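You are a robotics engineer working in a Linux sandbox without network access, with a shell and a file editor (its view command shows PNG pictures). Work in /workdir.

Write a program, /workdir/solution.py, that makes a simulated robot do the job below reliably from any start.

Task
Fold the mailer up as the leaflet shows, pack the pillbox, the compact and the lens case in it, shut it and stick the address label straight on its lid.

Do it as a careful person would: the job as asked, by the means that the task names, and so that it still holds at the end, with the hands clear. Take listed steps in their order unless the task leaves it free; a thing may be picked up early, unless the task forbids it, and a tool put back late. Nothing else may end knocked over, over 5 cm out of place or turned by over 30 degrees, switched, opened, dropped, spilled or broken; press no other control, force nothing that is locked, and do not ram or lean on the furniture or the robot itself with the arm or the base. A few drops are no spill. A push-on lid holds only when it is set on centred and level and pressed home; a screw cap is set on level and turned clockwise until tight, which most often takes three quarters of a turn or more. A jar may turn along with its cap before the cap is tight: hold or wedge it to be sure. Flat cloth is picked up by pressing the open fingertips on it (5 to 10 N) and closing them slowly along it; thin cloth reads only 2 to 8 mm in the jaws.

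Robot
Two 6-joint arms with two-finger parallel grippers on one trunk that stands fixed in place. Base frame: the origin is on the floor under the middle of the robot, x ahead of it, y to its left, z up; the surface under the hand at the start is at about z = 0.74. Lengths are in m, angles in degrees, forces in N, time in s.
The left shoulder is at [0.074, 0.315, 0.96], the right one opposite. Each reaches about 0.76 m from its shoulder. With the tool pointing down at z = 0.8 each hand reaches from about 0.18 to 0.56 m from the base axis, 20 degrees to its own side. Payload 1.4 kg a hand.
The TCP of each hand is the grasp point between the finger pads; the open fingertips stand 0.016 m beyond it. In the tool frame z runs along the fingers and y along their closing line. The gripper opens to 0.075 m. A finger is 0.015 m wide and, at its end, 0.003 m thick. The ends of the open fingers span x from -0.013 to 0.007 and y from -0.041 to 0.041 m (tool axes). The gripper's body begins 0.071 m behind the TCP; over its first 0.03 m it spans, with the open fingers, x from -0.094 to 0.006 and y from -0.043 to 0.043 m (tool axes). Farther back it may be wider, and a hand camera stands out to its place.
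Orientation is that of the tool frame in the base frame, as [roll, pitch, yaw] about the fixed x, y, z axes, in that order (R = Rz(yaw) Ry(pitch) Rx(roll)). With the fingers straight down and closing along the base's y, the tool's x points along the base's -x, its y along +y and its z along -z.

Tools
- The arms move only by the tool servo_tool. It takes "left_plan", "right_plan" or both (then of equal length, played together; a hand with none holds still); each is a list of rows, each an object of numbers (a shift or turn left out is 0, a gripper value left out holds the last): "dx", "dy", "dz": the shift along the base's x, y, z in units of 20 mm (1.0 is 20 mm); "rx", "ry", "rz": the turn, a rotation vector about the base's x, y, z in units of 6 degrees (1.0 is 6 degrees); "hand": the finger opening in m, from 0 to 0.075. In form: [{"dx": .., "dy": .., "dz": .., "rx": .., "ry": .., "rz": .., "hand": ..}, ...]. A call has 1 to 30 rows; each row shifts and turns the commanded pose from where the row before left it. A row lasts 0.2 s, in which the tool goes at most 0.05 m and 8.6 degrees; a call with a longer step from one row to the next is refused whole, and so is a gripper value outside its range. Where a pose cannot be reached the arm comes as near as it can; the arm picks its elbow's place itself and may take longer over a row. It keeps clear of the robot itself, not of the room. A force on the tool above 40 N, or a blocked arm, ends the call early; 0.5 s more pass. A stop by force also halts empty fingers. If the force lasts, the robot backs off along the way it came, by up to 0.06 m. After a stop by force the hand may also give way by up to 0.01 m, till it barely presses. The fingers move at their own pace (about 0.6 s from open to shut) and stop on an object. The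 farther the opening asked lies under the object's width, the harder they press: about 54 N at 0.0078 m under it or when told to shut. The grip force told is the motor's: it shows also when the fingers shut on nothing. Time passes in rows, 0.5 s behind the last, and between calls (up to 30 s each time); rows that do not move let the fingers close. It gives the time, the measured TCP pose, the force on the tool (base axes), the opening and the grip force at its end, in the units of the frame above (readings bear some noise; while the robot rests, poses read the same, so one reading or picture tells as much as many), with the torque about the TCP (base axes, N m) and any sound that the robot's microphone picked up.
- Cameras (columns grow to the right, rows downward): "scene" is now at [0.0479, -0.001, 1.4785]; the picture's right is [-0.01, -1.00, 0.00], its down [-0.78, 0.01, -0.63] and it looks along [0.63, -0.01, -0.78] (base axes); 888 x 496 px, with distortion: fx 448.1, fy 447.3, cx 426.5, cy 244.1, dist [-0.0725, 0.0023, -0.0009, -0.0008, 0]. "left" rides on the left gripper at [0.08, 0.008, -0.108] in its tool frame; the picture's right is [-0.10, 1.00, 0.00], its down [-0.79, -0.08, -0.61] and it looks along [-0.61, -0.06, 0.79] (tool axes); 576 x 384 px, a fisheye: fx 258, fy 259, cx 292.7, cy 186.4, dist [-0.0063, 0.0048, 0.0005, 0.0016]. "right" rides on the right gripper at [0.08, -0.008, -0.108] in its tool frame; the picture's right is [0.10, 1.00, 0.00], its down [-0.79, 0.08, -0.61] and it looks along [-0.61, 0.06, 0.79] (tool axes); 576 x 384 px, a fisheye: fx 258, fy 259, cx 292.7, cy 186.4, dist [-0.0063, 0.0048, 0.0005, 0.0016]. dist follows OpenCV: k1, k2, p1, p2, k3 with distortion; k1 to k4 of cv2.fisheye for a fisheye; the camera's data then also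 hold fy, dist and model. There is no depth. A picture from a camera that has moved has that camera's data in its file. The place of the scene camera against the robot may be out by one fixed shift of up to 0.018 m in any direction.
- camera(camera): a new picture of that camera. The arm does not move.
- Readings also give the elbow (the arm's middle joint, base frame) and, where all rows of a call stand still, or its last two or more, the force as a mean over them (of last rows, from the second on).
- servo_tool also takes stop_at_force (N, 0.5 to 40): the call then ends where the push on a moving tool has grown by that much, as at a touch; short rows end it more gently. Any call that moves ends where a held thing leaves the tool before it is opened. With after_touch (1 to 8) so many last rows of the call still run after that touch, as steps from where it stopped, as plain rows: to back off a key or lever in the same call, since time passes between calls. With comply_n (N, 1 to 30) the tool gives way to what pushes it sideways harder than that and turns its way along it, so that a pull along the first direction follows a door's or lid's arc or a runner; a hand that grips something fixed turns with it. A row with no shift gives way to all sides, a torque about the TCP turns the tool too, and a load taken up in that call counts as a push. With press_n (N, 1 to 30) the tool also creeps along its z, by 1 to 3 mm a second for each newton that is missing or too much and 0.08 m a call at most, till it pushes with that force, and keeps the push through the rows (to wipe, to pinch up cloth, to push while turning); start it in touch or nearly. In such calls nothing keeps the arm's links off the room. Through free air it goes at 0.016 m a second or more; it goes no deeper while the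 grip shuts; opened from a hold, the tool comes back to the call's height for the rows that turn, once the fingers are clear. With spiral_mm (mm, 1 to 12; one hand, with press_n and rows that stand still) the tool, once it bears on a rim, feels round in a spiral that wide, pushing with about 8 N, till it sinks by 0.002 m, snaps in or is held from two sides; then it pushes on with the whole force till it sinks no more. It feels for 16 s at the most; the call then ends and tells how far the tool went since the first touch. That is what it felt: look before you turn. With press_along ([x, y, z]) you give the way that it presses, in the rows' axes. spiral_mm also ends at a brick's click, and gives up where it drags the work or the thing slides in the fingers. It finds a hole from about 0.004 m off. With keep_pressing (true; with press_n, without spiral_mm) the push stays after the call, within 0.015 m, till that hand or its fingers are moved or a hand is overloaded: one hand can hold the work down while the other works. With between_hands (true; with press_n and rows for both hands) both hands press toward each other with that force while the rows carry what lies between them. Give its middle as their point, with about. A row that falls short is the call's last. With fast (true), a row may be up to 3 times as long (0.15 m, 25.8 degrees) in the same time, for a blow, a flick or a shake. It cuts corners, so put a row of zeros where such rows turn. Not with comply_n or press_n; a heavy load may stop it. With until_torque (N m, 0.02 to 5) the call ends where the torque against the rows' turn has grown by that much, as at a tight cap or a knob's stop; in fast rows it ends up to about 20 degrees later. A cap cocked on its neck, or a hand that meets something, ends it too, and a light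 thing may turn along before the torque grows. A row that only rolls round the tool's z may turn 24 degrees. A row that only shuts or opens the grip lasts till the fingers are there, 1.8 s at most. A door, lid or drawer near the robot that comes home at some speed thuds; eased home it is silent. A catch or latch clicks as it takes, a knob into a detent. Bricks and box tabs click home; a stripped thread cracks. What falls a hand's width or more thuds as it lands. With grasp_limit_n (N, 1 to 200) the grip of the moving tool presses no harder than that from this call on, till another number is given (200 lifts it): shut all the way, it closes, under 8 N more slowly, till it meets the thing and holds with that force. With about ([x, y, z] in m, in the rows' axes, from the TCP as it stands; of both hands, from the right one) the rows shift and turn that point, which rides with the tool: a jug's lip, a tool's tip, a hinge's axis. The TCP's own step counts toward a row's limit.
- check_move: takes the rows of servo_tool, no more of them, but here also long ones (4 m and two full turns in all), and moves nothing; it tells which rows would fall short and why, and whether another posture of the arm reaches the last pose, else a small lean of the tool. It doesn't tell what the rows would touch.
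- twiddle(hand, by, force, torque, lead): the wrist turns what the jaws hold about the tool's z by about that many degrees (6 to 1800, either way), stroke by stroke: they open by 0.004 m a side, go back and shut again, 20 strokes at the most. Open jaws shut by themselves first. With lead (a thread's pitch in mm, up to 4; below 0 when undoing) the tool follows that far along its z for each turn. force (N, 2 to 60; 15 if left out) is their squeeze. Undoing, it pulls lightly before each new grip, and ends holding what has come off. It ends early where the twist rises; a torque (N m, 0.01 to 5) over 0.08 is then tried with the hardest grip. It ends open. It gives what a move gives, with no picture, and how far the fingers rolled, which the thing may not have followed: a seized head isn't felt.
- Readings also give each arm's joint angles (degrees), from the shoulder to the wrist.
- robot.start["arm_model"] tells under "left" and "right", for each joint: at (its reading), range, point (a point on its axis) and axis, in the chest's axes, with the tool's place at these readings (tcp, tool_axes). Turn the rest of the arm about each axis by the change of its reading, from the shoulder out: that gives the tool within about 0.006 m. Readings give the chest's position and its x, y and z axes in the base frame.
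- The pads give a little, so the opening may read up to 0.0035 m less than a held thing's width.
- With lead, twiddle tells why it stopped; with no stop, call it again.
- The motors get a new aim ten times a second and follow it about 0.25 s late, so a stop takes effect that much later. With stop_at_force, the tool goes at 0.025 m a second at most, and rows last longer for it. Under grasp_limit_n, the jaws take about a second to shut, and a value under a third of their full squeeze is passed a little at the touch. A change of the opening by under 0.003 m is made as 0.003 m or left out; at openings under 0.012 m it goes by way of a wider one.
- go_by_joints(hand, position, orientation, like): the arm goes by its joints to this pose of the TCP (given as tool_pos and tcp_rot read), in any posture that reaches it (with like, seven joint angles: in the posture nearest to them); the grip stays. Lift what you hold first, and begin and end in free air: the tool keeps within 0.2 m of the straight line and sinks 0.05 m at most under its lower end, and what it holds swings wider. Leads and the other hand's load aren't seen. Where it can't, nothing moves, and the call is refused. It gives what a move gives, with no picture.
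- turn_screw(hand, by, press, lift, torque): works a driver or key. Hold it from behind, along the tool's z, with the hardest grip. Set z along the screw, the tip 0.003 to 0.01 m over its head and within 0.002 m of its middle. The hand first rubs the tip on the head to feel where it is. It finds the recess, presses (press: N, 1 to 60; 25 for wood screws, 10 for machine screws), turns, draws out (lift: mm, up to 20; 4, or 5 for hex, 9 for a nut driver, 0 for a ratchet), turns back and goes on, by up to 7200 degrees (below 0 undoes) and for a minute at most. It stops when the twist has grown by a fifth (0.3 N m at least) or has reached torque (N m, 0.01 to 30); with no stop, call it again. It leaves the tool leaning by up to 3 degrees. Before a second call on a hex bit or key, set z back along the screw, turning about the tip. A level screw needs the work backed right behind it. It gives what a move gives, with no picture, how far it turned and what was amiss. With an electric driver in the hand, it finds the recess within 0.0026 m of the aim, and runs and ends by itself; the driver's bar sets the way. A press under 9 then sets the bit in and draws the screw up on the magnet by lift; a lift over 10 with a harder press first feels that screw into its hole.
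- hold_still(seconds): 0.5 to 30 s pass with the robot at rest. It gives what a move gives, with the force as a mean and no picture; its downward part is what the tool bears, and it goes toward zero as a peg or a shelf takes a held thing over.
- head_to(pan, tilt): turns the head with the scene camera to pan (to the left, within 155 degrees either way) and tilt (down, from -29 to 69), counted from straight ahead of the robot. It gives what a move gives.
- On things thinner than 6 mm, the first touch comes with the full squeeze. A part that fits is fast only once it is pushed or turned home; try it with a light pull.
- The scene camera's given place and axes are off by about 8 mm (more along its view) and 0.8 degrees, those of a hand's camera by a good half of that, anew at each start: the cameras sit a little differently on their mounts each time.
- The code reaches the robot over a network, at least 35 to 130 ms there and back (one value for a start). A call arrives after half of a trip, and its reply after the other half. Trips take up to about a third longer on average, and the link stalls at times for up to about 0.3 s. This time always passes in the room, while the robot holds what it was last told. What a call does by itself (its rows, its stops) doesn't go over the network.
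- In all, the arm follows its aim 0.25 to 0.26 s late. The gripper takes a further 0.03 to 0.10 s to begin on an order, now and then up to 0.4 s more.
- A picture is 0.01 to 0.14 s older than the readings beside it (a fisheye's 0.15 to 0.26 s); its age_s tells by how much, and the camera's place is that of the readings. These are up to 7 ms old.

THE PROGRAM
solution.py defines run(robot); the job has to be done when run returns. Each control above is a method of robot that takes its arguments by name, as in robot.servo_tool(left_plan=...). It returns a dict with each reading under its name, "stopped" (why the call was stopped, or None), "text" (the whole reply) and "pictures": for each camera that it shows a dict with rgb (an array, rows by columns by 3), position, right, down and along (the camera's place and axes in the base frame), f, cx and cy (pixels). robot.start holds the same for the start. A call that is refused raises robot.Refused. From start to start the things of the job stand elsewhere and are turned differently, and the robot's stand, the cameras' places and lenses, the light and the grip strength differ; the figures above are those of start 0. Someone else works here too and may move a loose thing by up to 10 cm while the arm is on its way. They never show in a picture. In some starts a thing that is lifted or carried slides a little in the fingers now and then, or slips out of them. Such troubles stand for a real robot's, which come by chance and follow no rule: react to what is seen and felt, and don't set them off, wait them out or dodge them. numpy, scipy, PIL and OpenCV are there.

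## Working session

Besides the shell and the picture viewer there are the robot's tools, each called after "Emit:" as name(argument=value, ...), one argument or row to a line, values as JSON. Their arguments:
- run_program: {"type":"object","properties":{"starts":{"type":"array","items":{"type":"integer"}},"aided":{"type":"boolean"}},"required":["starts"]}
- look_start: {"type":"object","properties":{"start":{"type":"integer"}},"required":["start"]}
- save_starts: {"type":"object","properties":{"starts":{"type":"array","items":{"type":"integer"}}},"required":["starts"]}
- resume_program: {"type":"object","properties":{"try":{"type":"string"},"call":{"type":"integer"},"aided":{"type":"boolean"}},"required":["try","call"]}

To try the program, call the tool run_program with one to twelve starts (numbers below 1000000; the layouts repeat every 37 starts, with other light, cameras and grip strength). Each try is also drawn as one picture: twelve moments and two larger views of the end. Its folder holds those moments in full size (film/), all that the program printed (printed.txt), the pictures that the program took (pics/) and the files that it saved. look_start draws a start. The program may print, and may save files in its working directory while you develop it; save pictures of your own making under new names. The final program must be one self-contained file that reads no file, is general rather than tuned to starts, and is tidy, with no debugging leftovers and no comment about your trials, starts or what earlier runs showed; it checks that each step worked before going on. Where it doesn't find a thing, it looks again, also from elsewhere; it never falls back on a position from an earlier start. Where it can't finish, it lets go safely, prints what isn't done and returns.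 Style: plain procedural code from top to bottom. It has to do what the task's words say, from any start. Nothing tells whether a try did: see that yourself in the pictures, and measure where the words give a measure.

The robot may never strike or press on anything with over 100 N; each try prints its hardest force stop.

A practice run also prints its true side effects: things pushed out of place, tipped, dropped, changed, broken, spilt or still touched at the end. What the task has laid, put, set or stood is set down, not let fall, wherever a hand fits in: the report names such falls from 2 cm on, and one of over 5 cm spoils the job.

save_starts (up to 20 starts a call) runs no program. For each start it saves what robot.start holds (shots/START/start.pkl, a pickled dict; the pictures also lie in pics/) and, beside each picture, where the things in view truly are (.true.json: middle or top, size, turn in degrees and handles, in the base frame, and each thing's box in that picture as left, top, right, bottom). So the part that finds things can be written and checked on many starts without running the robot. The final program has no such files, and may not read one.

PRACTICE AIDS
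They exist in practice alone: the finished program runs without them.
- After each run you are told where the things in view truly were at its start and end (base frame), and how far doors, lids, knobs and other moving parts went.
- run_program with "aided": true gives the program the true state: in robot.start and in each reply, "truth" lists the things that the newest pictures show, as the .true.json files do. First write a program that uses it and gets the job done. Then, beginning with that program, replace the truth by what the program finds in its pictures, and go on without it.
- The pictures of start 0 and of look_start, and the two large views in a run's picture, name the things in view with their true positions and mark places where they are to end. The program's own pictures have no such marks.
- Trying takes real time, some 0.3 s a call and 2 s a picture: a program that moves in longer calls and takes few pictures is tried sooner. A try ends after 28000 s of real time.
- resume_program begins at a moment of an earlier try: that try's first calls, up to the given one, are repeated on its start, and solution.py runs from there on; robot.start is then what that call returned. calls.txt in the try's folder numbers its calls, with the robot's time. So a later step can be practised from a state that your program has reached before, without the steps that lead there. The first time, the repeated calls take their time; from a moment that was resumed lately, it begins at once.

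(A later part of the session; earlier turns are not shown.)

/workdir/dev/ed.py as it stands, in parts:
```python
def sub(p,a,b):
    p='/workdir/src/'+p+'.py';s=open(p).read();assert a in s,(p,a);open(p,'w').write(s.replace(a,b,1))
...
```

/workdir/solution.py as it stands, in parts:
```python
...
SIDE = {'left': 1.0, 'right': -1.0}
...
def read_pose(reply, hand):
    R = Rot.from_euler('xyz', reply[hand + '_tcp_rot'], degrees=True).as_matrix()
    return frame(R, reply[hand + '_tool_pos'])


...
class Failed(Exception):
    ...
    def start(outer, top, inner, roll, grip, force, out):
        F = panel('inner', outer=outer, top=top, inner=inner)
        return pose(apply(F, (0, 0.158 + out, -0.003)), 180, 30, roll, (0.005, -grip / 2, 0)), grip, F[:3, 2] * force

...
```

```bash
cd /workdir && cat src/motion.py src/main.py src/dbg.py
```

```text
# The joints are springs behind dry friction: how stiff they are, and how far they trail their aim
# when they go down and when they go up.
STIFF = np.array([80.0, 80.0, 80.0, 10.0, 10.0, 10.0])
TRAIL = np.radians([[-0.38, -2.1, -1.1, -1.35, -0.95, -0.72], [0.38, 1.5, 0.75, 1.1, 0.9, 0.72]])
PLAY = np.radians([0.25, 0.05, 0.0, 0.1, 0.2, 0.08])
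MOST_BIAS = np.radians([1.2, 1.5, 1.2, 5, 5, 3])
TIP = 0.016
WIDE = 0.075
NO_PUSH = np.zeros(6)

S = {}


class Failed(Exception):
    """A step could not be done."""


def begin(robot):
    S.clear()
    S.update(robot=robot, reply=robot.start, heard=0)
    for hand in SIDE:
        T = read_pose(robot.start, hand)
        mount = inv(T) @ cam_pose(robot.start['pictures'][hand])
        S[hand] = dict(aim=T, want=ik(hand, T)[0], way=np.zeros(6), push=NO_PUSH, trail=TRAIL.copy(),
                       grip=min(robot.start[hand + '_gripper_width'], WIDE), offset=np.zeros(6), play=PLAY.copy(), bias=np.zeros(6),
                       mount=mount, eye=mount)


def jacobian(hand, q):
    L = links(hand, q)
    axes = [T[:3, a] for T, a in zip(L, (2, 1, 1, 1, 0, 2))]
    return np.array([np.r_[np.cross(a, L[-1][:3, 3] - T[:3, 3]), a] for a, T in zip(axes, L)]).T


def motor_angles(hand):
    return ik(hand, read_pose(S['reply'], hand))[0]


def joints(hand):
    """The true joint angles, as far as they are known."""
    H = S[hand]
    return motor_angles(hand) + H['offset'] - H['play'] * H['way']


def to_tip(T):
    return T @ frame(None, (0, 0, TIP))


def tip_ik(hand, T):
    return ik(hand, T @ frame(None, (0, 0, -TIP)))


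def where(hand):
    """Pose of the point between the fingertips."""
    return to_tip(fk(hand, joints(hand)))


def wanted(hand):
    return to_tip(fk(hand, S[hand]['want']))


def wrench(push):
    """A force, or a force and a torque, as six numbers."""
    return np.r_[push, 0, 0, 0][:6]


def send(rows, again=True, **options):
    """rows: hand -> list of (joint angles, opening, push). The aim leads by the friction and the push."""
    aims = {}
    for hand, path in rows.items():
        H = S[hand]
        aims[hand] = [(H['aim'], H['grip'])]
        for q, grip, push in path:
            H['way'] = np.clip(H['way'] + (q - H['want']) / np.radians(0.06), -1, 1)
            lead = H['trail'].mean(0) + H['way'] * (np.diff(H['trail'], axis=0)[0] / 2 + H['play'])
            lead = lead + jacobian(hand, q).T @ push / STIFF + H['bias'] - H['offset']
            H['aim'] = fk(hand, np.clip(q + lead, Q_LOW + 0.005, Q_HIGH - 0.005))
            H['want'], H['grip'], H['push'] = q, grip, push
            aims[hand].append((H['aim'], grip))
    done, now = 0, {hand: a.pop(0)[0] for hand, a in aims.items()}
    while done < len(path):
        plans, owner = {hand + '_plan': [] for hand in rows}, []
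        for k in range(done, len(path)):
            steps = {hand: row_between(now[hand], a[k][0]) for hand, a in aims.items()}
            size = np.array([list(row.values()) for row in steps.values()])
            parts = int(max(np.linalg.norm(size[:, :3], axis=1).max() / 2.4, np.linalg.norm(size[:, 3:], axis=1).max() / 1.38)) + 1
            if owner and len(owner) + parts > 30:
                break
            owner += [k] * parts
            for hand, row in steps.items():
                opening = float(np.clip(aims[hand][k][1], 0, WIDE))
                plans[hand + '_plan'] += [dict({n: v / parts for n, v in row.items()}, hand=opening)] * parts
                now[hand] = aims[hand][k][0]
        reply = S['reply'] = S['robot'].servo_tool(**plans, **options)
        said(reply)  #dev
        S['heard'] += 'click' in reply['text']
        if 'out of reach' in reply['text']:
            for hand in rows:
                S[hand]['aim'] = read_pose(reply, hand)
            raise Failed('an arm could not get where it had to')
        done = owner[-1] + 1
        if reply['stopped']:
            # A stop sets the aims of both hands back to where they are.
            for hand in SIDE:
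                S[hand]['aim'] = now[hand] = read_pose(reply, hand)
            row = re.search(r'row (\d+)', reply['stopped'])
            go_on = 'held thing' in reply['stopped'] and row
            if not go_on:
                for hand in rows:
                    S[hand].update(way=np.zeros(6), push=NO_PUSH, bias=np.zeros(6))
                    S[hand]['want'] = joints(hand)
            for hand in SIDE:
                if hand not in rows and again:
                    send({hand: [(S[hand]['want'], S[hand]['grip'], S[hand]['push'])] * 2}, again=False)
            if not go_on:
                return False
            done = owner[int(row.group(1)) - 1]
    for hand in rows:
        S[hand]['aim'] = now[hand]
    return True


def move(speed=0.12, rest=1, options=None, **paths):
    """Lead the fingertips through their paths together. A path is a pose or a list of poses, each alone or
    as (pose, opening, push), where None keeps what was; paths of several poses keep step with each other."""
    count = max(len(p) if isinstance(p, list) else 1 for p in paths.values())
    keys = {}
    for hand, path in paths.items():
        H = S[hand]
        keys[hand] = [(wanted(hand), H['grip'], H['push'])]
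        for key in path if isinstance(path, list) else [path]:
            key = (key + (None,) * 2)[:3] if isinstance(key, tuple) else (key, None, None)
            keys[hand].append(tuple(old if new is None else new for old, new in zip(keys[hand][-1], key)))
        keys[hand] += [keys[hand][-1]] * (count + 1 - len(keys[hand]))
    rows = {hand: [] for hand in paths}
    for k in range(count):
        n = 1
        for key in keys.values():
            A, B = key[k][0], key[k + 1][0]
            way = max(np.linalg.norm(B[:3, 3] - A[:3, 3]), 0.2 * np.linalg.norm(rotvec(B[:3, :3] @ A[:3, :3].T)))
            n = max(n, math.ceil(way / (0.2 * speed) - 0.01))
        for hand, key in keys.items():
            (A, g0, f0), (B, g1, f1) = key[k], key[k + 1]
            for i in range(1, n + 1):
                q, margin = tip_ik(hand, blend(A, B, i / n))
                if margin < -0.02:
                    note('REACH', hand, np.degrees(q), B[:3, 3] * 1000)  #dev
                    raise Failed('a place is out of the %s hand\'s reach' % hand)
                rows[hand].append((q, g0 + (g1 - g0) * i / n, wrench(f0) + (wrench(f1) - wrench(f0)) * i / n))
    for path in rows.values():
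        path += [path[-1]] * rest
    return send(rows, **(options or {}))


def settle(*hands, within=0.001, tries=4):
    """In free air: learn the friction from what is missing, and close the gap."""
    for _ in range(tries):
        rows = {}
        for hand in hands:
            H = S[hand]
            gap = H['want'] - joints(hand)
            miss = jacobian(hand, H['want']) @ gap
            if np.linalg.norm(miss[:3]) < within and np.linalg.norm(miss[3:]) < 10 * within:
                continue
            for j in np.nonzero(np.abs(gap) > np.radians(0.05))[0]:
                if abs(H['way'][j]) > 0.9:
                    k = int(H['way'][j] > 0)
                    H['trail'][k, j] = np.clip(H['trail'][k, j] + 0.75 * gap[j], TRAIL[k, j] - 0.017, TRAIL[k, j] + 0.017)
                if gap[j] * H['way'][j] > 0 or abs(gap[j]) > np.radians(0.15):
                    H['way'][j] = np.sign(gap[j])
            rows[hand] = [(H['want'], H['grip'], H['push'])] * 2
        if not rows:
            return
        send(rows)


def make_up(hand, gain=0.7):
    """Under load: add what the joints fell short by to their lead. Gives how far the fingertips are off."""
    H = S[hand]
    gap = H['want'] - joints(hand)
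    H['bias'] = np.clip(H['bias'] + gain * gap, -MOST_BIAS, MOST_BIAS)
    return np.linalg.norm(where(hand)[:3, 3] - wanted(hand)[:3, 3])


def unload(hand):
    S[hand].update(bias=np.zeros(6), push=NO_PUSH)


def stay(hand, rows=3, grip=None, **options):
    """Keep the hand where it is for some rows, with another opening if one is given."""
    H = S[hand]
    send({hand: [(H['want'], H['grip'] if grip is None else grip, H['push'])] * rows}, **options)


def relax(hand, grip):
    """Take all load off the hand where it has got to, then open it."""
    unload(hand)
    S[hand].update(way=np.zeros(6))
    S[hand].update(want=joints(hand))
    stay(hand)
    stay(hand, 3, grip, grasp_limit_n=200)


def wait(seconds):
    S['reply'] = S['robot'].hold_still(seconds=seconds)


def width(hand):
    return S['reply'][hand + '_gripper_width']


def reach_margin(hand, poses):
    return min(tip_ik(hand, T)[1] for T in poses)


def passable(hand, poses):
    """Whether the arm can go through the poses without meeting the robot."""
    H = S[hand]
    aims = [H['aim']] + [fk(hand, tip_ik(hand, T)[0] + H['trail'].mean(0) - H['offset']) for T in poses]
    text = S['robot'].check_move(**{hand + '_plan': [row_between(A, B) for A, B in zip(aims, aims[1:])]})['text']
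    note('CHECK', text[:400].replace('\n', ' / '))  #dev
    return 'short by' not in text


def aim_at(hand, T):
    """In free air: go to a pose by the joints, whatever the arm was told before."""
    H, q = S[hand], tip_ik(hand, T)[0]
    aim = fk(hand, q + H['trail'].mean(0) - H['offset'])
    S['reply'] = S['robot'].go_by_joints(hand=hand, position=aim[:3, 3].tolist(),
                                         orientation=Rot.from_matrix(aim[:3, :3]).as_euler('xyz', degrees=True).tolist())
    H.update(aim=aim, want=q, way=np.zeros(6))


def park(*hands):
    """Bring the hands out of the scene camera's view of the table."""
    for hand in hands:
        unload(hand)
    move(0.2, **{hand: pose((0.3, 0.4 * SIDE[hand], 1.03), 180, 25) for hand in hands})


def picture(camera):
    pic = S['robot'].camera(camera=camera)['pictures'][camera]
    keep(camera, pic)  #dev
    return pic


def eye_of(hand):
    return fk(hand, joints(hand)) @ S[hand]['eye']


def retreat():
    """Let go safely of whatever is held, and bring both hands back."""
    if S.get('load') is not None:
        set_aside()
    for hand in SIDE:
        relax(hand, min(width(hand) + 0.02, WIDE))
    for hand in sorted(SIDE, key=lambda hand: -where(hand)[2, 3]):
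        T = wanted(hand)
        rise = np.clip(0.95 - T[2, 3], 0.04, 0.11)
        ways = [up(T, rise), moved(T, -0.03, 0, rise), T @ frame(None, (0, 0, -rise))]
        move(0.08, **{hand: max(ways, key=lambda way: min(reach_margin(hand, [blend(T, way, 0.5), way]), 0.02))})
        aim_at(hand, wanted(hand))
        park(hand)


def attempt(step, free=None, tries=3):
    """Do a step. Where it fails, stand back, look at how the mailer and its free flaps are now, and try again."""
    for left in range(tries, 0, -1):
        try:
            return step()
        except (Failed, S['robot'].Refused) as trouble:
            note('TROUBLE', trouble)  #dev
            peek('trouble')  #dev
            retreat()
            if left == 1:
                raise
            if free is not None:
                look(free=free)


def job():
    """The steps in their order: what each is, how it is done, and which flaps it may leave anywhere within a range."""
    walls = {'front': (-3, 115), 'back': (-3, 95)}
    steps = [('finding the blank', get_bearings, None), ('finding the board and the feeder', find_stands, {}),
             ('raising the back wall', fold_back, walls), ('raising the front wall', fold_front, walls)]
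    for hand in ('right', 'left'):
        name = hand + ' inner'
        steps.append(('lifting the %s side' % hand, partial(pry_up, hand, INNER, name, 32), {name: (-3, 75)}))
    for hand in ('left', 'right'):
        ears = {'%s %s ear' % (hand, wall): (-60, 120) for wall in walls}
        steps.append(('folding the %s ears in' % hand, partial(fold_ears, hand), {**walls, **ears}))
    for hand, step in (('right', fold_first_side), ('left', fold_second_side)):
        side = {hand + ' outer': (-3, 93), hand + ' top': (-3, 95), hand + ' inner': (0, 150)}
        steps.append(('locking the %s side wall' % hand, partial(step, hand), {**side, **walls}))
    steps += [('packing the ' + name, partial(pack, name), {}) for name in PACKING]
    lid = {'lid': (-15, 93), 'tuck': (-20, 100)}
    steps += [('folding the %s wing in' % hand, partial(fold_wing, hand), lid) for hand in SIDE]
    return steps + [('shutting the lid', shut, lid), ('sticking the label on', stick_label, {})]


def run(robot):
    begin(robot)
    steps = job()
    steps = resume(robot, steps)  #dev
    for k, (name, step, free) in enumerate(steps):
        checkpoint(name)  #dev
        try:
            attempt(step, free)
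        except (Failed, robot.Refused) as trouble:
            print('Stopped at %s: %s.' % (name, trouble))
            print('Not done: %s.' % ', '.join(name for name, _, _ in steps[k:]))
            finish()  #dev
            return
    finish()  #dev
    print('The mailer is packed, shut and labelled.')


import pickle, glob, os, time
np.set_printoptions(precision=1, suppress=True, linewidth=200)
LOG, SEEN, DEV = [], {}, dict(truth=None, shift=np.zeros(3), calls=0, stop=None, peek=True)
SHORT = {'front wall': 'front', 'back wall': 'back', 'lid': 'lid', 'tuck flap': 'tuck'}
for _s in SIDE:
    for _a, _b in (('front ear', 'front ear'), ('back ear', 'back ear'), ('lid wing', 'wing'), ('outer wall', 'outer'), ('wall top', 'top'), ('inner wall', 'inner')):
        SHORT[_s + ' ' + _a] = _s + ' ' + _b


def tiny(name):
    return ''.join(w[0] for w in name.split()) if ' ' in name else name


class Spy:
    def __init__(self, robot):
        self.robot, self.start, self.Refused = robot, robot.start, robot.Refused

    def __getattr__(self, name):
        def call(**k):
            r = getattr(self.robot, name)(**k)
            DEV['calls'] += 1
            DEV['t'] = r.get('t', DEV.get('t', 0))
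            if name == 'camera':
                DEV['truth'] = r.get('truth')
            return r
        return call


def note(*a):
    with open('log.txt', 'a') as f:
        print('%d/%.0f' % (DEV['calls'], DEV.get('t', 0)), *a, file=f)


def state():
    return pickle.loads(pickle.dumps({k: v for k, v in S.items() if k not in ('robot', 'reply')}))


def true_pose(name):
    for t in DEV['truth'] or []:
        if t['name'] == name:
            return frame(rz(math.radians(t['yaw'] + 90 * (name in ('mailer', 'address label')))), t['centre']), t['tilt']
    return None, None


def true_angles():
    return {SHORT[t['name'][7:]]: t['now'] for t in DEV['truth'] or [] if t['name'][7:] in SHORT and 'now' in t}


def keep(camera, pic, tag=''):
    small = dict(pic, rgb=cv2.imencode('.png', pic['rgb'])[1])
    LOG.append(dict(cam=camera, tag=tag, pic=small, r={k: v for k, v in S['reply'].items() if k not in ('pictures', 'text', 'truth')},
                    S=state(), truth=DEV['truth'], shift=DEV['shift'], call=DEV['calls']))
    out = ['%s=%.0f' % (tiny(k), v) for k, v in true_angles().items() if abs(v - SEEN.get(k, 0)) > 2.5 and not SEEN.update({k: v})]
    T, tilt = true_pose('mailer')
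    if T is not None:
        w = np.r_[T[:2, 3] * 1000, (yaw_of(T) + 90) % 180 - 90, tilt]
        if np.abs(w - SEEN.get('box', 0)).max() > 1.5:
            SEEN['box'] = w
            out.append('box %.0f %.0f %.0f tilt %.0f' % tuple(w))
    if tag and 'box' in S:
        for name in ('address label',):
            L, tilt = true_pose(name)
            if L is not None and T is not None and L[1, 3] > T[1, 3] - 0.1:
                D = inv(T) @ L
                out.append('label %s yaw %.0f tilt %d' % (D[:3, 3] * 1000, (yaw_of(D) + 90) % 180 - 90, tilt))
    if out or tag:
        note('  pic', len(LOG) - 1, camera, tag, '|', *out)


def peek(tag, camera='scene'):
    if DEV['peek']:
        keep(camera, S['robot'].camera(camera=camera)['pictures'][camera], tag)


def calibrated():
    T, _ = true_pose('mailer')
    if T is not None:
        DEV['shift'] = (S['box'] - T)[:3, 3] * (1, 1, 0)
        note('shift', DEV['shift'] * 1000, 'yaw %.1f' % ((yaw_of(inv(T) @ S['box']) + 90) % 180 - 90))


def miss(T, name):
    G, _ = true_pose(name)
    if G is None:
        return ''
    return 'err %s %.0f' % ((T[:2, 3] - G[:2, 3] - DEV['shift'][:2]) * 1000, (yaw_of(inv(G) @ T) + 90) % 180 - 90)


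def looked(B, found, free, fit, near):
    A = true_angles()
    note('look', len(LOG) - 1, 'q %.2f/%.2f' % (fit, near), miss(B, 'mailer'), *['%s=%.0f(%s)' % (tiny(k), found[k], '%.0f' % A[k] if k in A else '') for k in free])


def spotted(name, T, score):
    note('spot', name, '%.2f' % score, T[:3, 3] * 1000, '%.0f' % yaw_of(T), miss(T, {'label': 'address label', 'board': 'lost property board'}.get(name, name)))


def said(r):
    for l in r['text'].split('\n'):
        if l.strip() and not l.startswith(('left_', 'right_', 't:', 'chest', 'head')) and 'joints allow' not in l and 'stops so far' not in l:
            note('SAID', l[:200])


def tell(tag, hand, camera=None):
    A = {}
    if DEV['peek']:
        c = camera or hand
        pic = S['robot'].camera(camera=c)['pictures'][c]
        A = true_angles()
        SEEN.update(A)
        keep(c, pic)
        LOG[-1]['tag'] = tag
    r, B = S['reply'], inv(S['box'])
    D = where(hand) @ inv(wanted(hand))
    keys = DEV.get('show') or [hand + k for k in (' outer', ' top', ' inner')]
    note('>>', len(LOG) - 1, tag, hand, 'at', (B @ where(hand))[:3, 3] * 1000, 'rot', B[:3, :3] @ np.degrees(rotvec(D[:3, :3])), 'Fz', r[hand + '_ft_force'][2], 'g', r[hand + '_gripper_width'], r[hand + '_grip_force'], [A.get(k) for k in keys])


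def checkpoint(name):
    if name == DEV['stop']:
        finish()
        raise SystemExit
    S['reply'] = S['robot'].hold_still(seconds=0.5)
    pickle.dump((name, state(), DEV, SEEN, S['reply']['t'], S['reply']['left_tool_pos']), open('state_%d.pkl' % DEV['calls'], 'wb'))
    pickle.dump(LOG, open('log.pkl', 'wb'))
    note('=====', name, time.strftime('%H:%M:%S'))


def resume(robot, steps):
    S['robot'] = Spy(robot)
    if robot.start['t'] < 1:
        return steps
    for f in sorted(glob.glob('/workdir/runs/*/state_[0-9]*.pkl'), reverse=True):
        name, old, dev, seen, t, pos = pickle.load(open(f, 'rb'))
        if abs(t - robot.start['t']) < 0.02 and np.allclose(pos, robot.start['left_tool_pos'], atol=3e-4):
            S.update(old)
            DEV.update(shift=dev['shift'], calls=dev['calls'])
            SEEN.update(seen)
            note('resumed', f)
            return steps[[s[0] for s in steps].index(name):]
    raise SystemExit('no state')


def finish():
    peek('end')
    note('END', time.strftime('%H:%M:%S'))
    pickle.dump(LOG, open('log.pkl', 'wb'))
```

```bash
cd /workdir && cat src/erect.py
```

```text
OTHER = {'left': 'right', 'right': 'left'}
WALL = 0.063
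# A flap that is pried off the table: its crease (x across it, toward the floor), which way round the hand stands
# to it, and the hand's pitch.
FRONT = planar(-0.0565, 0.04), -1, 38
INNER = planar(0, 0.158, -90), 1, 27
ON_FLAT_TUCK = pose((0.243, 0.055, 0.002), 110, 40)


def in_base(hand, key, B):
    """A key is a pose or (pose, opening, push) in the axes B, as the left hand would play it."""
    T, grip, push = (key + (None,) * 2)[:3] if isinstance(key, tuple) else (key, None, None)
    if push is not None:
        s = SIDE[hand]
        push = ((wrench(push) * (1, s, 1, s, 1, s)).reshape(2, 3) @ B[:3, :3].T).ravel()
    return None if T is None else B @ mirror(hand, T), grip, push


def play(hand, keys, speed=0.06, rest=1, **options):
    """Lead the hand through keys in the mailer's axes."""
    move(speed, rest, options, **{hand: [in_base(hand, key, S['box']) for key in keys]})


def strain(hand, keys, speed=0.06, gain=0.7):
    """Play keys under load, a call each, making up for what the hand falls short by."""
    for key in keys:
        play(hand, [key], speed)
        make_up(hand, gain)


def approach(hand, keys):
    play(hand, keys, 0.15)
    settle(hand)


def local(hand):
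    return mirror(hand, inv(S['box']) @ where(hand))


def panel(name, **angles):
    """Frame of a panel, of the left one where there are two, at these angles."""
    def full(part):
        return part if part in PANELS else 'left ' + part.replace('_', ' ')
    return panel_frames({full(part): a for part, a in angles.items()})[full(name)]


def hold(hand, T, force=18, high=0.08):
    """Press the shut fingertips on the card."""
    approach(hand, [(up(T, high), 0.0), up(T, 0.016)])
    play(hand, [T, (None, None, (0, 0, -force))], 0.03)


def lift_off(hand, high=0.09):
    unload(hand)
    move(**{hand: [up(wanted(hand), 0.01), up(wanted(hand), high)]})


def jaws(flap, x, z, roll=0, y=0):
    """The hand across a flap's crease, with the point y of its closing line at x and z."""
    crease, way, pitch = flap
    return crease @ pose((x, 0, z), -90 * way, pitch, way * roll, (0.005, -way * y, 0))


def pry(hand, flap, strokes):
    """One fingertip holds the card down at the crease, while the other presses on the flap's edge and rolls it up."""
    crease, way, _ = flap
    inward, x = crease[:3, 0], 0.0075
    for stroke in range(strokes):
        play(hand, [jaws(flap, x, 0.01, 2, WIDE / 2)], 0.12)
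        settle(hand, tries=3)
        play(hand, [jaws(flap, x, 0.002, 2, WIDE / 2)], 0.02)
        play(hand, [(None, None, 1.5 * inward + (0, 0, -10)), (None, None, 3 * inward + (0, 0, -22))], rest=2)
        stay(hand, 1, 0.042, grasp_limit_n=13)
        gap = width(hand)
        x = apply(inv(crease) @ local(hand), (0.005, -way * gap / 2, 0))[0]
        note('squeezed', gap, '%.1f' % (x * 1000))  #dev
        play(hand, [(jaws(flap, x, 0.002, roll, gap / 2), None, inward + (0, 0, -22)) for roll in (-5, -15, -28, -36, -43)], rest=6)
        play(hand, [(jaws(flap, x, 0.002, -43, WIDE / 2), WIDE, (0, 0, -10))], 0.12, grasp_limit_n=200)
        x = 0.004
        play(hand, [(jaws(flap, x, 0.008, -38, WIDE / 2), None, NO_PUSH), jaws(flap, x, 0.011, -20, WIDE / 2)], 0.12)
    play(hand, [jaws(flap, x, 0.1, -5, WIDE / 2)], 0.15)


def pry_up(hand, flap, name, enough):
    """Pry at a flat flap until it stays up by enough degrees to be gripped."""
    for _ in range(5):
        if S['angles'].get(name, 0) >= enough:
            return
        play(hand, [(jaws(flap, 0.0075, 0.1, 2, WIDE / 2), WIDE), jaws(flap, 0.0075, 0.04, 2, WIDE / 2)], 0.15)
        if flap is FRONT and has_moved():
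            lift_off(hand)
            raise Failed('the mailer was moved')
        pry(hand, flap, 2 if S['angles'].get(name, 0) < 12 else 1)
        park(hand)
        look({name: 28}, {name: (-3, 60)})
    if S['angles'][name] < enough - 6:
        raise Failed('a flap would not come up')


def take(hand, flap, angle, slack=0.0, push=NO_PUSH):
    """Shut the jaws on a slanting flap, raising it upright as they shut."""
    deep = min(0.026, WALL * math.sin(math.radians(angle)) - 0.002)
    keys = []
    for a in np.radians(np.linspace(min(angle, 80), 90, 7)):
        gap = min(deep / math.tan(a) + CARD / math.sin(a) + slack, WIDE - 0.004) * (a < 1.57)
        keys.append((jaws(flap, -WALL * math.cos(a) - 0.0015, WALL * math.sin(a) - deep, 0, -gap / 2), gap, push))
    T, gap, _ = keys[0]
    T, gap = moved(T, *flap[0][:3, 0] * -0.003), min(gap + 0.012, WIDE)
    approach(hand, [(up(T, 0.08), gap), up(T, 0.004)])
    play(hand, keys, 0.05, 3)
    note('taken', width(hand), S['reply'][hand + '_grip_force'])  #dev
    if not 0.0008 < width(hand) < 0.006:
        raise Failed('a flap was missed')


def room(points):
    """How far the points are from the board, and from the feeder."""
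    return outside(points, S['board'], 0.13, 0.25), outside(points, S['label'] @ planar(0.025, 0), 0.145, 0.12)


def work_place():
    """The y at which the mailer and the hands have most room between the board and the feeder."""
    def merit(y):
        fingers = room(np.array([(0.42 + x, y + side, 0) for x in (-0.02, 0.02) for side in (-0.235, 0.235)]))[0]
        hands = room(np.array([(0.42 + x, y + side, 0) for x in np.arange(-0.1, 0.11, 0.02) for side in (-0.26, 0.26)]))[1]
        return min(*room(RIM + (0.42, y, 0)), fingers, hands, 0.03) - 0.2 * abs(y)
    return max(np.arange(-0.07, 0.071, 0.005), key=merit)


def turning_place(hand, grasp, y):
    """The place near y at which both hands reach to turn the floor over."""
    def merit(place):
        B = up(planar(*place), FLOOR)
        reach = min(reach_margin(hand, [B @ mirror(hand, lift_key(grasp, a, 97 - a)[0]) for a in (120, 143)]),
                    reach_margin(OTHER[hand], [B @ mirror(OTHER[hand], up(ON_FLAT_TUCK, 0.03))]))
        return min(*room(apply(B, RIM)), 0.02) + min(reach - 0.1, 0) - 0.05 * math.hypot(place[0] - 0.365, place[1] - y)
    return max(itertools.product((0.365, 0.35, 0.335), np.arange(-0.07, 0.071, 0.01)), key=merit)


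def slide_path(hand, grasp, x, y):
    """Poses that take the mailer to a place, square to the robot, clear of other things and within reach."""
    start, end = np.array([*S['box'][:2, 3], yaw_of(S['box'])]), np.array([x, y, 0])
    farthest = max(apply(S['box'], RIM)[:, 0].max(), 0.73)

    def path(shares):
        via = start + (end - start) * shares
        return [up(planar(*p), FLOOR) for p in [*np.linspace(start, via, 6)[1:], *np.linspace(via, end, 6)[1:]]]

    def merit(shares):
        points = np.concatenate([apply(B, RIM[::3]) for B in path(shares)])
        reach = reach_margin(hand, [B @ mirror(hand, grasp) for B in path(shares)])
        return min(*room(points), farthest + 0.015 - points[:, 0].max(), 0.015, reach - 0.05) - 0.002 * np.ptp(shares)
    return path(max(itertools.product((0.5, 0, 1), repeat=3), key=merit))


def front_hand():
    """The hand that best reaches the front wall where the blank lies."""
    def merit(hand):
        poses = [S['box'] @ mirror(hand, jaws(FRONT, 0.005, z, roll, WIDE / 2)) for z, roll in ((0.1, 2), (0, 2), (0, -43))]
        behind = min(apply(T, [(0.08, 0, -0.125), (-0.044, 0, -0.2)])[:, 0].min() for T in poses)
        return min(reach_margin(hand, poses), 4 * (behind - 0.19))
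    note('front hand', ['%.2f' % merit(hand) for hand in SIDE])  #dev
    return max(SIDE, key=merit)


def grasp_on_front(hand):
    """The hand's pose on the front wall, as it would be on the flat blank."""
    T = local(hand)
    angle = math.degrees(math.atan2(T[0, 1], T[2, 1]))
    look({'front': angle})
    x, y, _ = (inv(panel('front', front=angle)) @ local(hand))[:3, 3]
    note('grasp %.1f %.1f at %.1f' % (x * 1000, y * 1000, angle), width(hand))  #dev
    if width(hand) < 0.0008 or not -0.112 < x < -0.07 or abs(y) > 0.075:
        raise Failed('the front wall has slipped from the fingers')
    return pose((x, y, 0), 90, FRONT[2], -90)


def lift_key(grasp, floor, front, lift=0, twist=0, along=0):
    """The front wall in the hand, at an angle to the floor, which is itself tilted up about the back crease."""
    tilt = planar(0.0565, 0) @ frame(ry(math.radians(floor))) @ planar(-0.0565, 0)
    T = tilt @ panel('front', front=front) @ grasp
    force = tilt[:3, :3] @ (along, 0, lift)
    return T, None, np.r_[force, np.cross(apply(tilt, (-0.0565, 0.02, 0)) - apply(T, (0, 0, -TIP)), force) + (0, twist, 0)]


def slide(hand, grasp, x, y):
    """Slide the mailer along the table by its front wall. Gives the grasp as it is then."""
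    unload(hand)
    key = lift_key(grasp, 0, 78)
    path = slide_path(hand, key[0], x, y)
    move(0.08, **{hand: [in_base(hand, key, B) for B in [S['box']] + path]})
    settle(hand, tries=2)
    S['box'] = path[-1]
    return grasp_on_front(hand)


def fold_back():
    """Crease the back wall: one hand holds the lid down, the other turns the floor up and over by the front wall."""
    hand = front_hand()
    other, y = OTHER[hand], work_place()
    note('work place', '%.3f' % y, hand)  #dev
    pry_up(hand, FRONT, 'front', 26)
    take(hand, FRONT, S['angles']['front'], push=(0, 0, -2.5, 0, 0.2, 0))
    grasp = grasp_on_front(hand)
    note('turning place', np.multiply(turning_place(hand, grasp, y), 1000))  #dev
    grasp = slide(hand, grasp, *turning_place(hand, grasp, y))

    def keys(*rows):
        return [lift_key(grasp, *row) for row in rows]

    if S['angles'].get('back', 0) < 25:
        hold(other, pose((0.092, 0.05, 0.002), 80, 42))
        play(hand, keys((5, 72, 1), (20, 58, 2, -0.1), (40, 42, 2.7, -0.15), (60, 28, 3, -0.17), (74, 20, 3.2, -0.17)), 0.07, 4)
        play(hand, keys((55, 35, 1.5, -0.1), (36, 50, 0, 0, 2)), 0.08)
        lift_off(other, 0.02)
    else:
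        play(hand, keys((20, 62), (S['angles']['back'], 50, 0, 0, 2)), 0.08)
        play(other, [(pose((0.2, 0.25, 0.06), 110, 40), 0.0)], 0.15)
    hold(other, ON_FLAT_TUCK, 15, 0.02)
    strain(hand, keys((55, 40, 2, -0.08, 4), (76, 22, 3.2, -0.15, 5), (100, -6, 4, -0.2, 5), (120, -26, 4.2, -0.22, 4),
                      *[(143, -46, 4.5, -0.22, 4)] * 3))
    wait(4)
    unload(hand)
    play(hand, keys((120, -26, 2, -0.15, 3), (100, -6, 1, -0.1, 2), (80, 18, 0, -0.05, 1)), 0.08)
    lift_off(other, 0.02)
    play(other, [pose((0.2, 0.25, 0.04), 110, 40), pose((0.0, 0.32, 0.15), 140, 10)], 0.15)
    park(other)
    play(hand, keys((50, 45), (25, 62), (0, 78)), 0.08)
    look({'back': 65, 'front': 78}, {'back': (20, 95)})
    grasp = slide(hand, grasp_on_front(hand), 0.42, y)
    strain(hand, keys((0, 100, -2.5, 0.22), (0, 122, -2.5, 0.22)))
    unload(hand)
    play(hand, keys((0, 100), (0, 80)) + [(None, 0.04)], rest=3)
    lift_off(hand)
    park(hand)
    look({'front': 68}, {'back': (20, 95), 'front': (35, 100)})
    if S['angles']['back'] < 48:
        raise Failed('the back wall does not stay up')


def fold_front(hand='right'):
    """Press the front wall over onto the floor, so that it springs back to upright."""
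    def key(angle, force):
        a = math.radians(min(180 - angle, max(22, 165 - angle)))
        return (pose(apply(panel('front', front=angle), (-0.0985, 0.04, -0.002)), 90, 36, 0, (0.005, -0.015, 0)), 0.03,
                (force * math.sin(a), 0, -force * math.cos(a)))

    hold(OTHER[hand], pose((0.028, 0.055, 0.002), 90, 32), 20)
    edge = -0.0565 - WALL * max(math.cos(math.radians(S['angles']['front'])), 0.05)
    T = pose((edge - 0.009, 0.04, 0.04), 90, 36, 0, (0.005, -0.015, 0))
    approach(hand, [(up(T, 0.07), 0.03), T])
    play(hand, [key(90, 1), key(110, 3), key(130, 5), key(142, 8)], 0.05)
    for row in ((150, 13), (158, 17), (164, 19)):
        play(hand, [key(*row)], 0.03, 6)
    wait(3)
    play(hand, [key(angle, 0) for angle in (150, 120, 95, 80)], 0.12)
    lift_off(hand, 0.06)
    lift_off(OTHER[hand])
    park('left', 'right')
    ears = [hand + ' front ear' for hand in SIDE]
    look({'front': 93, **dict.fromkeys(ears, -42)}, {'front': (72, 115), 'back': (40, 95), **dict.fromkeys(ears, (-65, 15))})
    if S['angles']['front'] < 82:
        raise Failed('the front wall does not stay up')


def ear_keys(which, wall):
    """The way to an ear, the push that bends it far in, and the way back."""
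    def at(ear, along, heading, pitch, roll, force=0.0, out=0.034):
        F = panel(which + '_ear', **{which: wall, which + '_ear': ear})
        p = apply(F, ((0.0565 + along) * (1 if which == 'back' else -1), 0.085 + out, -0.006))
        return pose(p, -heading, pitch, roll, (0.002, 0, 0)), 0.0, F[:3, 2] * force

    if which == 'front':
        start = pose((-0.118, 0.116, 0.014), -115, 0, 16)
        to = [(up(start, 0.09), 0.0), start]
        push = ((0, 0.014, 115, 0, 26, 0.5), (45, 0.013, 140, 0, 25, 1), (90, 0.014, 170, 8, 26, 1.4),
                (120, 0.015, 185, 6, 24, 1.6), (140, 0.014, 185, 2, 20, 1.7), (162, 0.013, 185, 0, 15, 1.8))
        back = ((135, 0.016, 185, 4, 20), (110, 0.018, 180, 8, 20), (72, 0.03, 175, 12, 20))
    else:
        to = [(pose((0.1, 0.18, 0.11), 180, 15, 45), 0.0), pose((0.105, 0.145, 0.06), 180, 7, 45), pose((0.09, 0.128, 0.012), 180, 2, 45)]
        push = ((0, 0.016, 180, 0, 45, 0.5, 0.041), (25, 0.014, 180, 5, 42, 1, 0.04), (55, 0.012, 180, 18, 35, 1.1, 0.038),
                (90, 0.012, 180, 30, 22, 1.2), (120, 0.012, 180, 38, 20, 1.3), (140, 0.012, 180, 40, 20, 1.5),
                (162, 0.012, 180, 42, 15, 1.7))
        back = ((135, 0.012, 180, 40, 20), (110, 0.012, 180, 38, 20), (72, 0.025, 180, 30, 25))
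    return to, [at(*row) for row in push], [at(*row) for row in back]


def fold_ears(hand):
    """Bend both ears of one side in, while the other hand holds the floor down."""
    ears = {which: '%s %s ear' % (hand, which) for which in ('back', 'front')}
    hold(OTHER[hand], pose((0.005, 0.035, 0.002), 180, 15, 15), 18, 0.11)
    for which, name in ears.items():
        if S['angles'].get(name, 0) < 70:
            to, push, back = ear_keys(which, min(90, S['angles'][which]))
            approach(hand, to)
            play(hand, push, rest=3)
            make_up(hand)
            stay(hand, 8)
            unload(hand)
            play(hand, back + [up(back[-1][0], 0.1)], 0.12)
    lift_off(OTHER[hand], 0.11)
    park('left', 'right')
    look(dict.fromkeys(ears.values(), 88), {**dict.fromkeys(ears.values(), (-50, 120)), 'back': (40, 95), 'front': (72, 110)})
    if min(S['angles'][name] for name in ears.values()) < 70:
        raise Failed('an ear does not stay in')


def span(P, Q, heading, pitch):
    """The pose and the opening that put the fingertips at P (the tool's -y) and Q."""
    y, x = unit(Q - P), pose((0, 0, 0), heading)[:3, 0]
    x = unit(x - y * (x @ y))
    R = np.c_[x, y, np.cross(x, y)] @ ry(-math.radians(pitch))
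    return frame(R, (P + Q) / 2 - R @ (0.005, 0, 0)), np.linalg.norm(Q - P)


def on_ear(wall, grip=0.0, force=0, ear=90):
    return pose(apply(panel('back_ear', back=wall, back_ear=ear), (0.0825, 0.119, 0)), 180, wall - 55), grip, (0, 0, -force)


def on_side(z, grip=None, force=0):
    """The jaws astride the double side wall; the gripper's body bears on the strip along its top."""
    T, F = pose((0.03, 0.0845, z), 180, 49), np.array((0, 0, -force))
    return T, grip, np.r_[F, np.cross(T[:3, :3] @ (0.006, 0, -0.071), F)]


def raise_side(hand):
    """Take the inner wall and crease the outer one by it."""
    def key(outer, slant, force):
        F = panel('inner', outer=outer, inner=slant - outer) @ inv(panel('inner', inner=90))
        return F @ jaws(INNER, 0, WALL - 0.026), None, panel('outer', outer=outer)[:3, 2] * force

    if S['angles'].get(hand + ' outer', 0) > 25:
        return
    take(hand, INNER, S['angles'][hand + ' inner'], 0.012)
    play(hand, [key(15, 92, 2.5), key(35, 96, 2.5), key(60, 100, 2), key(88, 105, 2), key(70, 102, 0.5), key(52, 95, 0)], rest=2)
    stay(hand, 3, 0.04)
    lift_off(hand, 0.045)


def roll_side(hand):
    """With a fingertip on each wall, roll the inner one over the ears and press its tabs into the floor."""
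    def start(outer, top, inner, roll, grip, force, out):
        F = panel('inner', outer=outer, top=top, inner=inner)
        return pose(apply(F, (0, 0.158 + out, -0.003)), 180, 30, roll, (0.005, -grip / 2, 0)), grip, F[:3, 2] * force

    def vee(outer, top, inner, x, pitch, on_inner, on_outer, force=2.5):
        F, G = panel('inner', outer=outer, top=top, inner=inner), panel('outer', outer=outer)
        T, grip = span(apply(F, (x, 0.158 + on_inner, -0.0015)), apply(G, (x, 0.088 + on_outer, -0.0015)), 180, pitch)
        return T, grip, F[:3, 2] * 2.5 + G[:3, 2] * force

    T = pose((0, 0.165, 0.085), 180, 28, 38, (0.005, -0.03, 0))
    approach(hand, [(up(T, 0.04), 0.06), T])
    play(hand, [start(66, 2, 50, 42, 0.06, 2, 0.035), start(74, 5, 68, 46, 0.056, 2.7, 0.033),
                vee(88, 9, 78, 0.003, 32, 0.033, 0.043, 1.5), vee(91, 10, 100, 0.008, 36, 0.035, 0.038),
                vee(90, 10, 120, 0.014, 40, 0.036, 0.036), vee(90, 10, 140, 0.022, 44, 0.036, 0.036),
                on_side(0.028, 0.017), on_side(0.02, 0.0135)], 0.05, 4)
    tell('astride', hand)  #dev
    clicks = S['heard']
    play(hand, [on_side(0.014, None, 4), on_side(0.012, None, 10)], 0.02, 3)
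    tell('on strip', hand)  #dev
    for force in (15, 21, 26):
        play(hand, [on_side(0.012, None, force)], 0.02, 3)
        tell('press %d' % force, hand)  #dev
        stay(hand, 4, 0.0, grasp_limit_n=4)
        tell('nudged', hand)  #dev
        stay(hand, 4, 0.0135, grasp_limit_n=200)
        tell('eased', hand)  #dev
        if S['heard'] > clicks and force > 20:
            break


def leave_side(hand):
    play(hand, [on_side(0.024, None, 0)], 0.02, 3)
    stay(hand, 3, 0.045)
    play(hand, [moved(on_side(0.024)[0], -0.02, 0, 0.08)], 0.08)
    tell('left', hand)  #dev


def look_at_side(hand):
    walls = [hand + part for part in (' outer', ' top', ' inner', ' front ear', ' back ear')]
    look({**dict.fromkeys(walls, 90), 'back': 89, 'front': 89}, {walls[0]: (30, 93), walls[1]: (0, 95), 'back': (55, 93), 'lid': (-15, 10)})
    if S['angles'][walls[0]] < 84 or S['angles'][walls[1]] < 65:
        raise Failed('the %s side wall has not locked' % hand)


def fold_first_side(hand):
    """The other hand holds the back wall upright by its own ear, and the mailer down with it."""
    other = OTHER[hand]
    key = on_ear(S['angles']['back'] + 2, 0.03, 0, S['angles'][other + ' back ear'])
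    approach(other, [(moved(key[0], -0.03, 0, 0.07), 0.03), key])
    stay(other, 3, 0.0)
    if not 0.0008 < width(other) < 0.006:
        raise Failed('an ear was missed')
    play(other, [on_ear(75, force=2), on_ear(88, force=6), on_ear(92, force=12)], 0.05, 3)
    look({'back': 90, other + ' back ear': 90})
    raise_side(hand)
    roll_side(hand)
    leave_side(hand)
    play(other, [on_ear(90)], 0.03, 3)
    stay(other, 3, 0.025)
    play(other, [moved(on_ear(90)[0], -0.03, 0, 0.08)], 0.12)
    park('left', 'right')
    look_at_side(hand)


def fold_second_side(hand):
    """The other hand holds the mailer by the side wall that is locked."""
    other = OTHER[hand]
    T = pose((0.02, 0.0845, 0.028), 180, 35)
    approach(other, [(moved(T, -0.02, 0, 0.09), 0.035), up(T, 0.02)])
    play(other, [T])
    stay(other, 3, 0.0, grasp_limit_n=25)
    if not 0.007 < width(other) < 0.013:
        raise Failed('the side wall was missed')
    play(other, [(None, None, (0, 0, -10))])
    look()
    raise_side(hand)
    roll_side(hand)
    leave_side(hand)
    relax(other, 0.03)
    lift_off(other)
    park('left', 'right')
    look_at_side(hand)
```

Emit:
resume_program(
  try="073_start39",
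  call=277,
  aided=true,
)

```text
start 39: the program crashed; ended at 560 s after 0 calls; force stops 0; side effects: none; picture: runs/074_start39/film.png
truly, at the start (base frame, m): mailer middle [0.443, 0.011, 0.741], turned -142.0 degrees; pillbox middle [0.622, 0.494, 0.759], turned 12.0 degrees; mailer inside top [0.445, 0.008, 0.743], turned -142.0 degrees; compact middle [0.638, 0.416, 0.758], turned 12.0 degrees; lens case middle [0.654, 0.337, 0.758], turned 12.0 degrees; address label middle [0.476, -0.362, 0.815], turned -75.0 degrees; label feeder middle [0.513, -0.352, 0.777], turned -75.0 degrees; mailer right lid wing middle [0.472, -0.188, 0.741], turned to 0.0 degrees (shut 90.0, open 0.0); mailer right inner wall middle [0.294, -0.106, 0.741], turned to 0.0 degrees (shut 90.0, open 0.0); mailer right back ear middle [0.41, -0.125, 0.741], turned to 0.0 degrees (shut 90.0, open 0.0); mailer right wall top middle [0.321, -0.084, 0.741], turned to 0.0 degrees (shut 90.0, open 0.0); mailer right outer wall middle [0.349, -0.063, 0.741], turned to -0.0 degrees (shut 90.0, open 0.0); mailer tuck flap middle [0.602, -0.191, 0.741], turned to -0.0 degrees (shut 90.0, open 0.0); mailer lid middle [0.551, -0.126, 0.741], turned to -0.0 degrees (shut 90.0, open 0.0)
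truly, at the end (base frame, m): mailer middle [0.43, 0.005, 0.741], turned -91.0 degrees; pillbox middle [0.622, 0.494, 0.759], turned 12.0 degrees; mailer inside top [0.434, 0.005, 0.743], turned -91.0 degrees; compact middle [0.638, 0.416, 0.758], turned 12.0 degrees; lens case middle [0.654, 0.337, 0.758], turned 12.0 degrees; address label middle [0.476, -0.362, 0.815], turned -75.0 degrees; label feeder middle [0.513, -0.352, 0.777], turned -75.0 degrees; mailer left inner wall middle [0.434, 0.186, 0.763], turned to 43.1 degrees (shut 90.0, open 0.0); mailer right inner wall middle [0.426, -0.176, 0.762], turned to 41.8 degrees (shut 90.0, open 0.0); mailer left wall top middle [0.433, 0.16, 0.742], turned to 1.3 degrees (shut 90.0, open 0.0); mailer right wall top middle [0.426, -0.15, 0.742], turned to 0.1 degrees (shut 90.0, open 0.0); mailer left front ear middle [0.396, 0.089, 0.775], turned to 95.0 degrees (shut 90.0, open 0.0); mailer left outer wall middle [0.433, 0.125, 0.742], turned to 0.0 degrees (shut 90.0, open 0.0); mailer right outer wall middle [0.427, -0.115, 0.742], turned to 0.0 degrees (shut 90.0, open 0.0); mailer right front ear middle [0.392, -0.076, 0.775], turned to 95.6 degrees (shut 90.0, open 0.0); mailer left back ear middle [0.481, 0.095, 0.78], turned to 76.2 degrees (shut 90.0, open 0.0)
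truly, parts that move: mailer right lid wing turns from 90 (shut) to 0 (open) degrees: 0 at the start, 0 to 0.4 on the way, 0.4 at the end; mailer right inner wall turns from 90 (shut) to 0 (open) degrees: 0 at the start, 0 to 84 on the way, 41.8 at the end; mailer right back ear turns from 90 (shut) to 0 (open) degrees: 0 at the start, 0 to 161.2 on the way, 89.5 at the end; mailer right wall top turns from 90 (shut) to 0 (open) degrees: 0 at the start, -0.2 to 1.2 on the way, 0.1 at the end; mailer right outer wall turns from 90 (shut) to 0 (open) degrees: -0 at the start, -1.1 to 0.9 on the way, 0 at the end; mailer tuck flap turns from 90 (shut) to 0 (open) degrees: -0 at the start, -0 to 0.3 on the way, 0.1 at the end; mailer lid turns from 90 (shut) to 0 (open) degrees: -0 at the start, -0.2 to 0.8 on the way, -0.2 at the end; mailer front wall turns from 90 (shut) to 0 (open) degrees: 0 at the start, -37.7 to 160.3 on the way, 82.3 at the end
Traceback (most recent call last):
  File "solution.py", line 1795, in run
    begin(robot)
    ~~~~~^^^^^^^
  File "solution.py", line 326, in begin
    mount = inv(T) @ cam_pose(robot.start['pictures'][hand])
                              ~~~~~~~~~~~~~~~~~~~~~~~^^^^^^
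KeyError: 'left'
```

```bash
cd /workdir && cat dev/ed.py dev/build.py && python3 - <<'E'
exec(open('/workdir/dev/ed.py').read())
sub('motion',"""    for hand in SIDE:
        T = read_pose(robot.start, hand)
        mount""","""    if robot.start['t'] > 1: return  #dev
    for hand in SIDE:
        T = read_pose(robot.start, hand)
        mount""")
E
grep -n "robot.start\['t'\]" src/*.py; python3 dev/build.py "DEV['stop']='packing the pillbox'"; tail -5 solution.py
```

```text
def sub(p,a,b):
    p='/workdir/src/'+p+'.py';s=open(p).read();assert a in s,(p,a);open(p,'w').write(s.replace(a,b,1))
def fn(p,name,text):
    """replace a whole function (or append it before `before`)"""
    p='/workdir/src/'+p+'.py';s=open(p).read();i=s.index('def %s('%name);j=s.find('\n\n\n',i)
    open(p,'w').write(s[:i]+text.strip('\n')+(s[j:] if j>0 else '\n'))
import sys,re,py_compile
ORDER=['kin','cam','model','tips','motion','flat','card','things','look','erect','pack','shut','label','main']
text=''.join(open(f'/workdir/src/{f}.py').read() for f in ORDER)
if 'final' in sys.argv:
    text=open('/workdir/src/head.py').read()+''.join(l for l in text.splitlines(True) if not l.rstrip().endswith('#dev'))
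else:
    text+=open('/workdir/src/dbg.py').read()
    for a in sys.argv[1:]:
        text+='\n'+a+'\n'
open('/workdir/solution.py','w').write(text)
py_compile.compile('/workdir/solution.py',doraise=True)
print(len(text.splitlines()),'lines')
src/dbg.py:133:    if robot.start['t'] < 1:
src/dbg.py:137:        if abs(t - robot.start['t']) < 0.02 and np.allclose(pos, robot.start['left_tool_pos'], atol=3e-4):
src/motion.py:23:    if robot.start['t'] > 1: return  #dev
1960 lines
    peek('end')
    note('END', time.strftime('%H:%M:%S'))
    pickle.dump(LOG, open('log.pkl', 'wb'))

DEV['stop']='packing the pillbox'
```

Emit:
resume_program(
  try="073_start39",
  call=277,
  aided=true,
)

```text
start 39: the program ran to its end; ended at 808 s after 183 calls; force stops 1, the hardest at 43 N; side effects: none; picture: runs/075_start39/film.png
truly, at the start (base frame, m): mailer middle [0.443, 0.011, 0.741], turned -142.0 degrees; pillbox middle [0.622, 0.494, 0.759], turned 12.0 degrees; mailer inside top [0.445, 0.008, 0.743], turned -142.0 degrees; compact middle [0.638, 0.416, 0.758], turned 12.0 degrees; lens case middle [0.654, 0.337, 0.758], turned 12.0 degrees; address label middle [0.476, -0.362, 0.815], turned -75.0 degrees; label feeder middle [0.513, -0.352, 0.777], turned -75.0 degrees; mailer right lid wing middle [0.472, -0.188, 0.741], turned to 0.0 degrees (shut 90.0, open 0.0); mailer right inner wall middle [0.294, -0.106, 0.741], turned to 0.0 degrees (shut 90.0, open 0.0); mailer right back ear middle [0.41, -0.125, 0.741], turned to 0.0 degrees (shut 90.0, open 0.0); mailer right wall top middle [0.321, -0.084, 0.741], turned to 0.0 degrees (shut 90.0, open 0.0); mailer right outer wall middle [0.349, -0.063, 0.741], turned to -0.0 degrees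 (shut 90.0, open 0.0); mailer tuck flap middle [0.602, -0.191, 0.741], turned to -0.0 degrees (shut 90.0, open 0.0); mailer lid middle [0.551, -0.126, 0.741], turned to -0.0 degrees (shut 90.0, open 0.0)
truly, at the end (base frame, m): mailer middle [0.44, 0.006, 0.741], turned -85.0 degrees; pillbox middle [0.622, 0.494, 0.759], turned 12.0 degrees; mailer inside top [0.444, 0.006, 0.743], turned -85.0 degrees; compact middle [0.638, 0.416, 0.758], turned 12.0 degrees; lens case middle [0.654, 0.337, 0.758], turned 12.0 degrees; address label middle [0.476, -0.362, 0.815], turned -75.0 degrees; label feeder middle [0.513, -0.352, 0.777], turned -75.0 degrees; mailer left inner wall middle [0.425, 0.186, 0.763], turned to 42.7 degrees (shut 90.0, open 0.0); mailer left lid wing middle [0.515, 0.113, 0.857], turned to 0.2 degrees (shut 90.0, open 0.0); mailer left wall top middle [0.427, 0.16, 0.742], turned to 1.0 degrees (shut 90.0, open 0.0); mailer right wall top middle [0.45, -0.121, 0.795], turned to 41.8 degrees (shut 90.0, open 0.0); mailer left front ear middle [0.397, 0.088, 0.775], turned to 88.4 degrees (shut 90.0, open 0.0); mailer right inner wall middle [0.448, -0.09, 0.805], turned to 72.3 degrees (shut 90.0, open 0.0); mailer left outer wall middle [0.43, 0.126, 0.742], turned to 0.3 degrees (shut 90.0, open 0.0); mailer right front ear middle [0.412, -0.083, 0.775], turned to 86.9 degrees (shut 90.0, open 0.0); mailer right lid wing middle [0.531, -0.087, 0.857], turned to 0.1 degrees (shut 90.0, open 0.0)
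truly, parts that move: mailer right lid wing turns from 90 (shut) to 0 (open) degrees: 0 at the start, 0 to 0.1 on the way, 0.1 at the end; mailer right inner wall turns from 90 (shut) to 0 (open) degrees: 0 at the start, 0 to 126.9 on the way, 72.3 at the end; mailer right back ear turns from 90 (shut) to 0 (open) degrees: 0 at the start, 0 to 91.9 on the way, 89.5 at the end; mailer right wall top turns from 90 (shut) to 0 (open) degrees: 0 at the start, 0 to 74.7 on the way, 41.8 at the end; mailer right outer wall turns from 90 (shut) to 0 (open) degrees: -0 at the start, -0 to 90.5 on the way, 51.8 at the end; mailer tuck flap turns from 90 (shut) to 0 (open) degrees: -0 at the start, -0 to -0 on the way, -0 at the end; mailer lid turns from 90 (shut) to 0 (open) degrees: -0 at the start, -0.5 to -0 on the way, -0.5 at the end; mailer left inner wall turns from 90 (shut) to 0 (open) degrees: 43.1 at the start, 42.7 to 43.1 on the way, 42.7 at the end
Stopped at locking the right side wall: the right side wall has not locked.
Not done: locking the right side wall, locking the left side wall, packing the pillbox, packing the compact, packing the lens case, folding the left wing in, folding the right wing in, shutting the lid, sticking the label on.
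```

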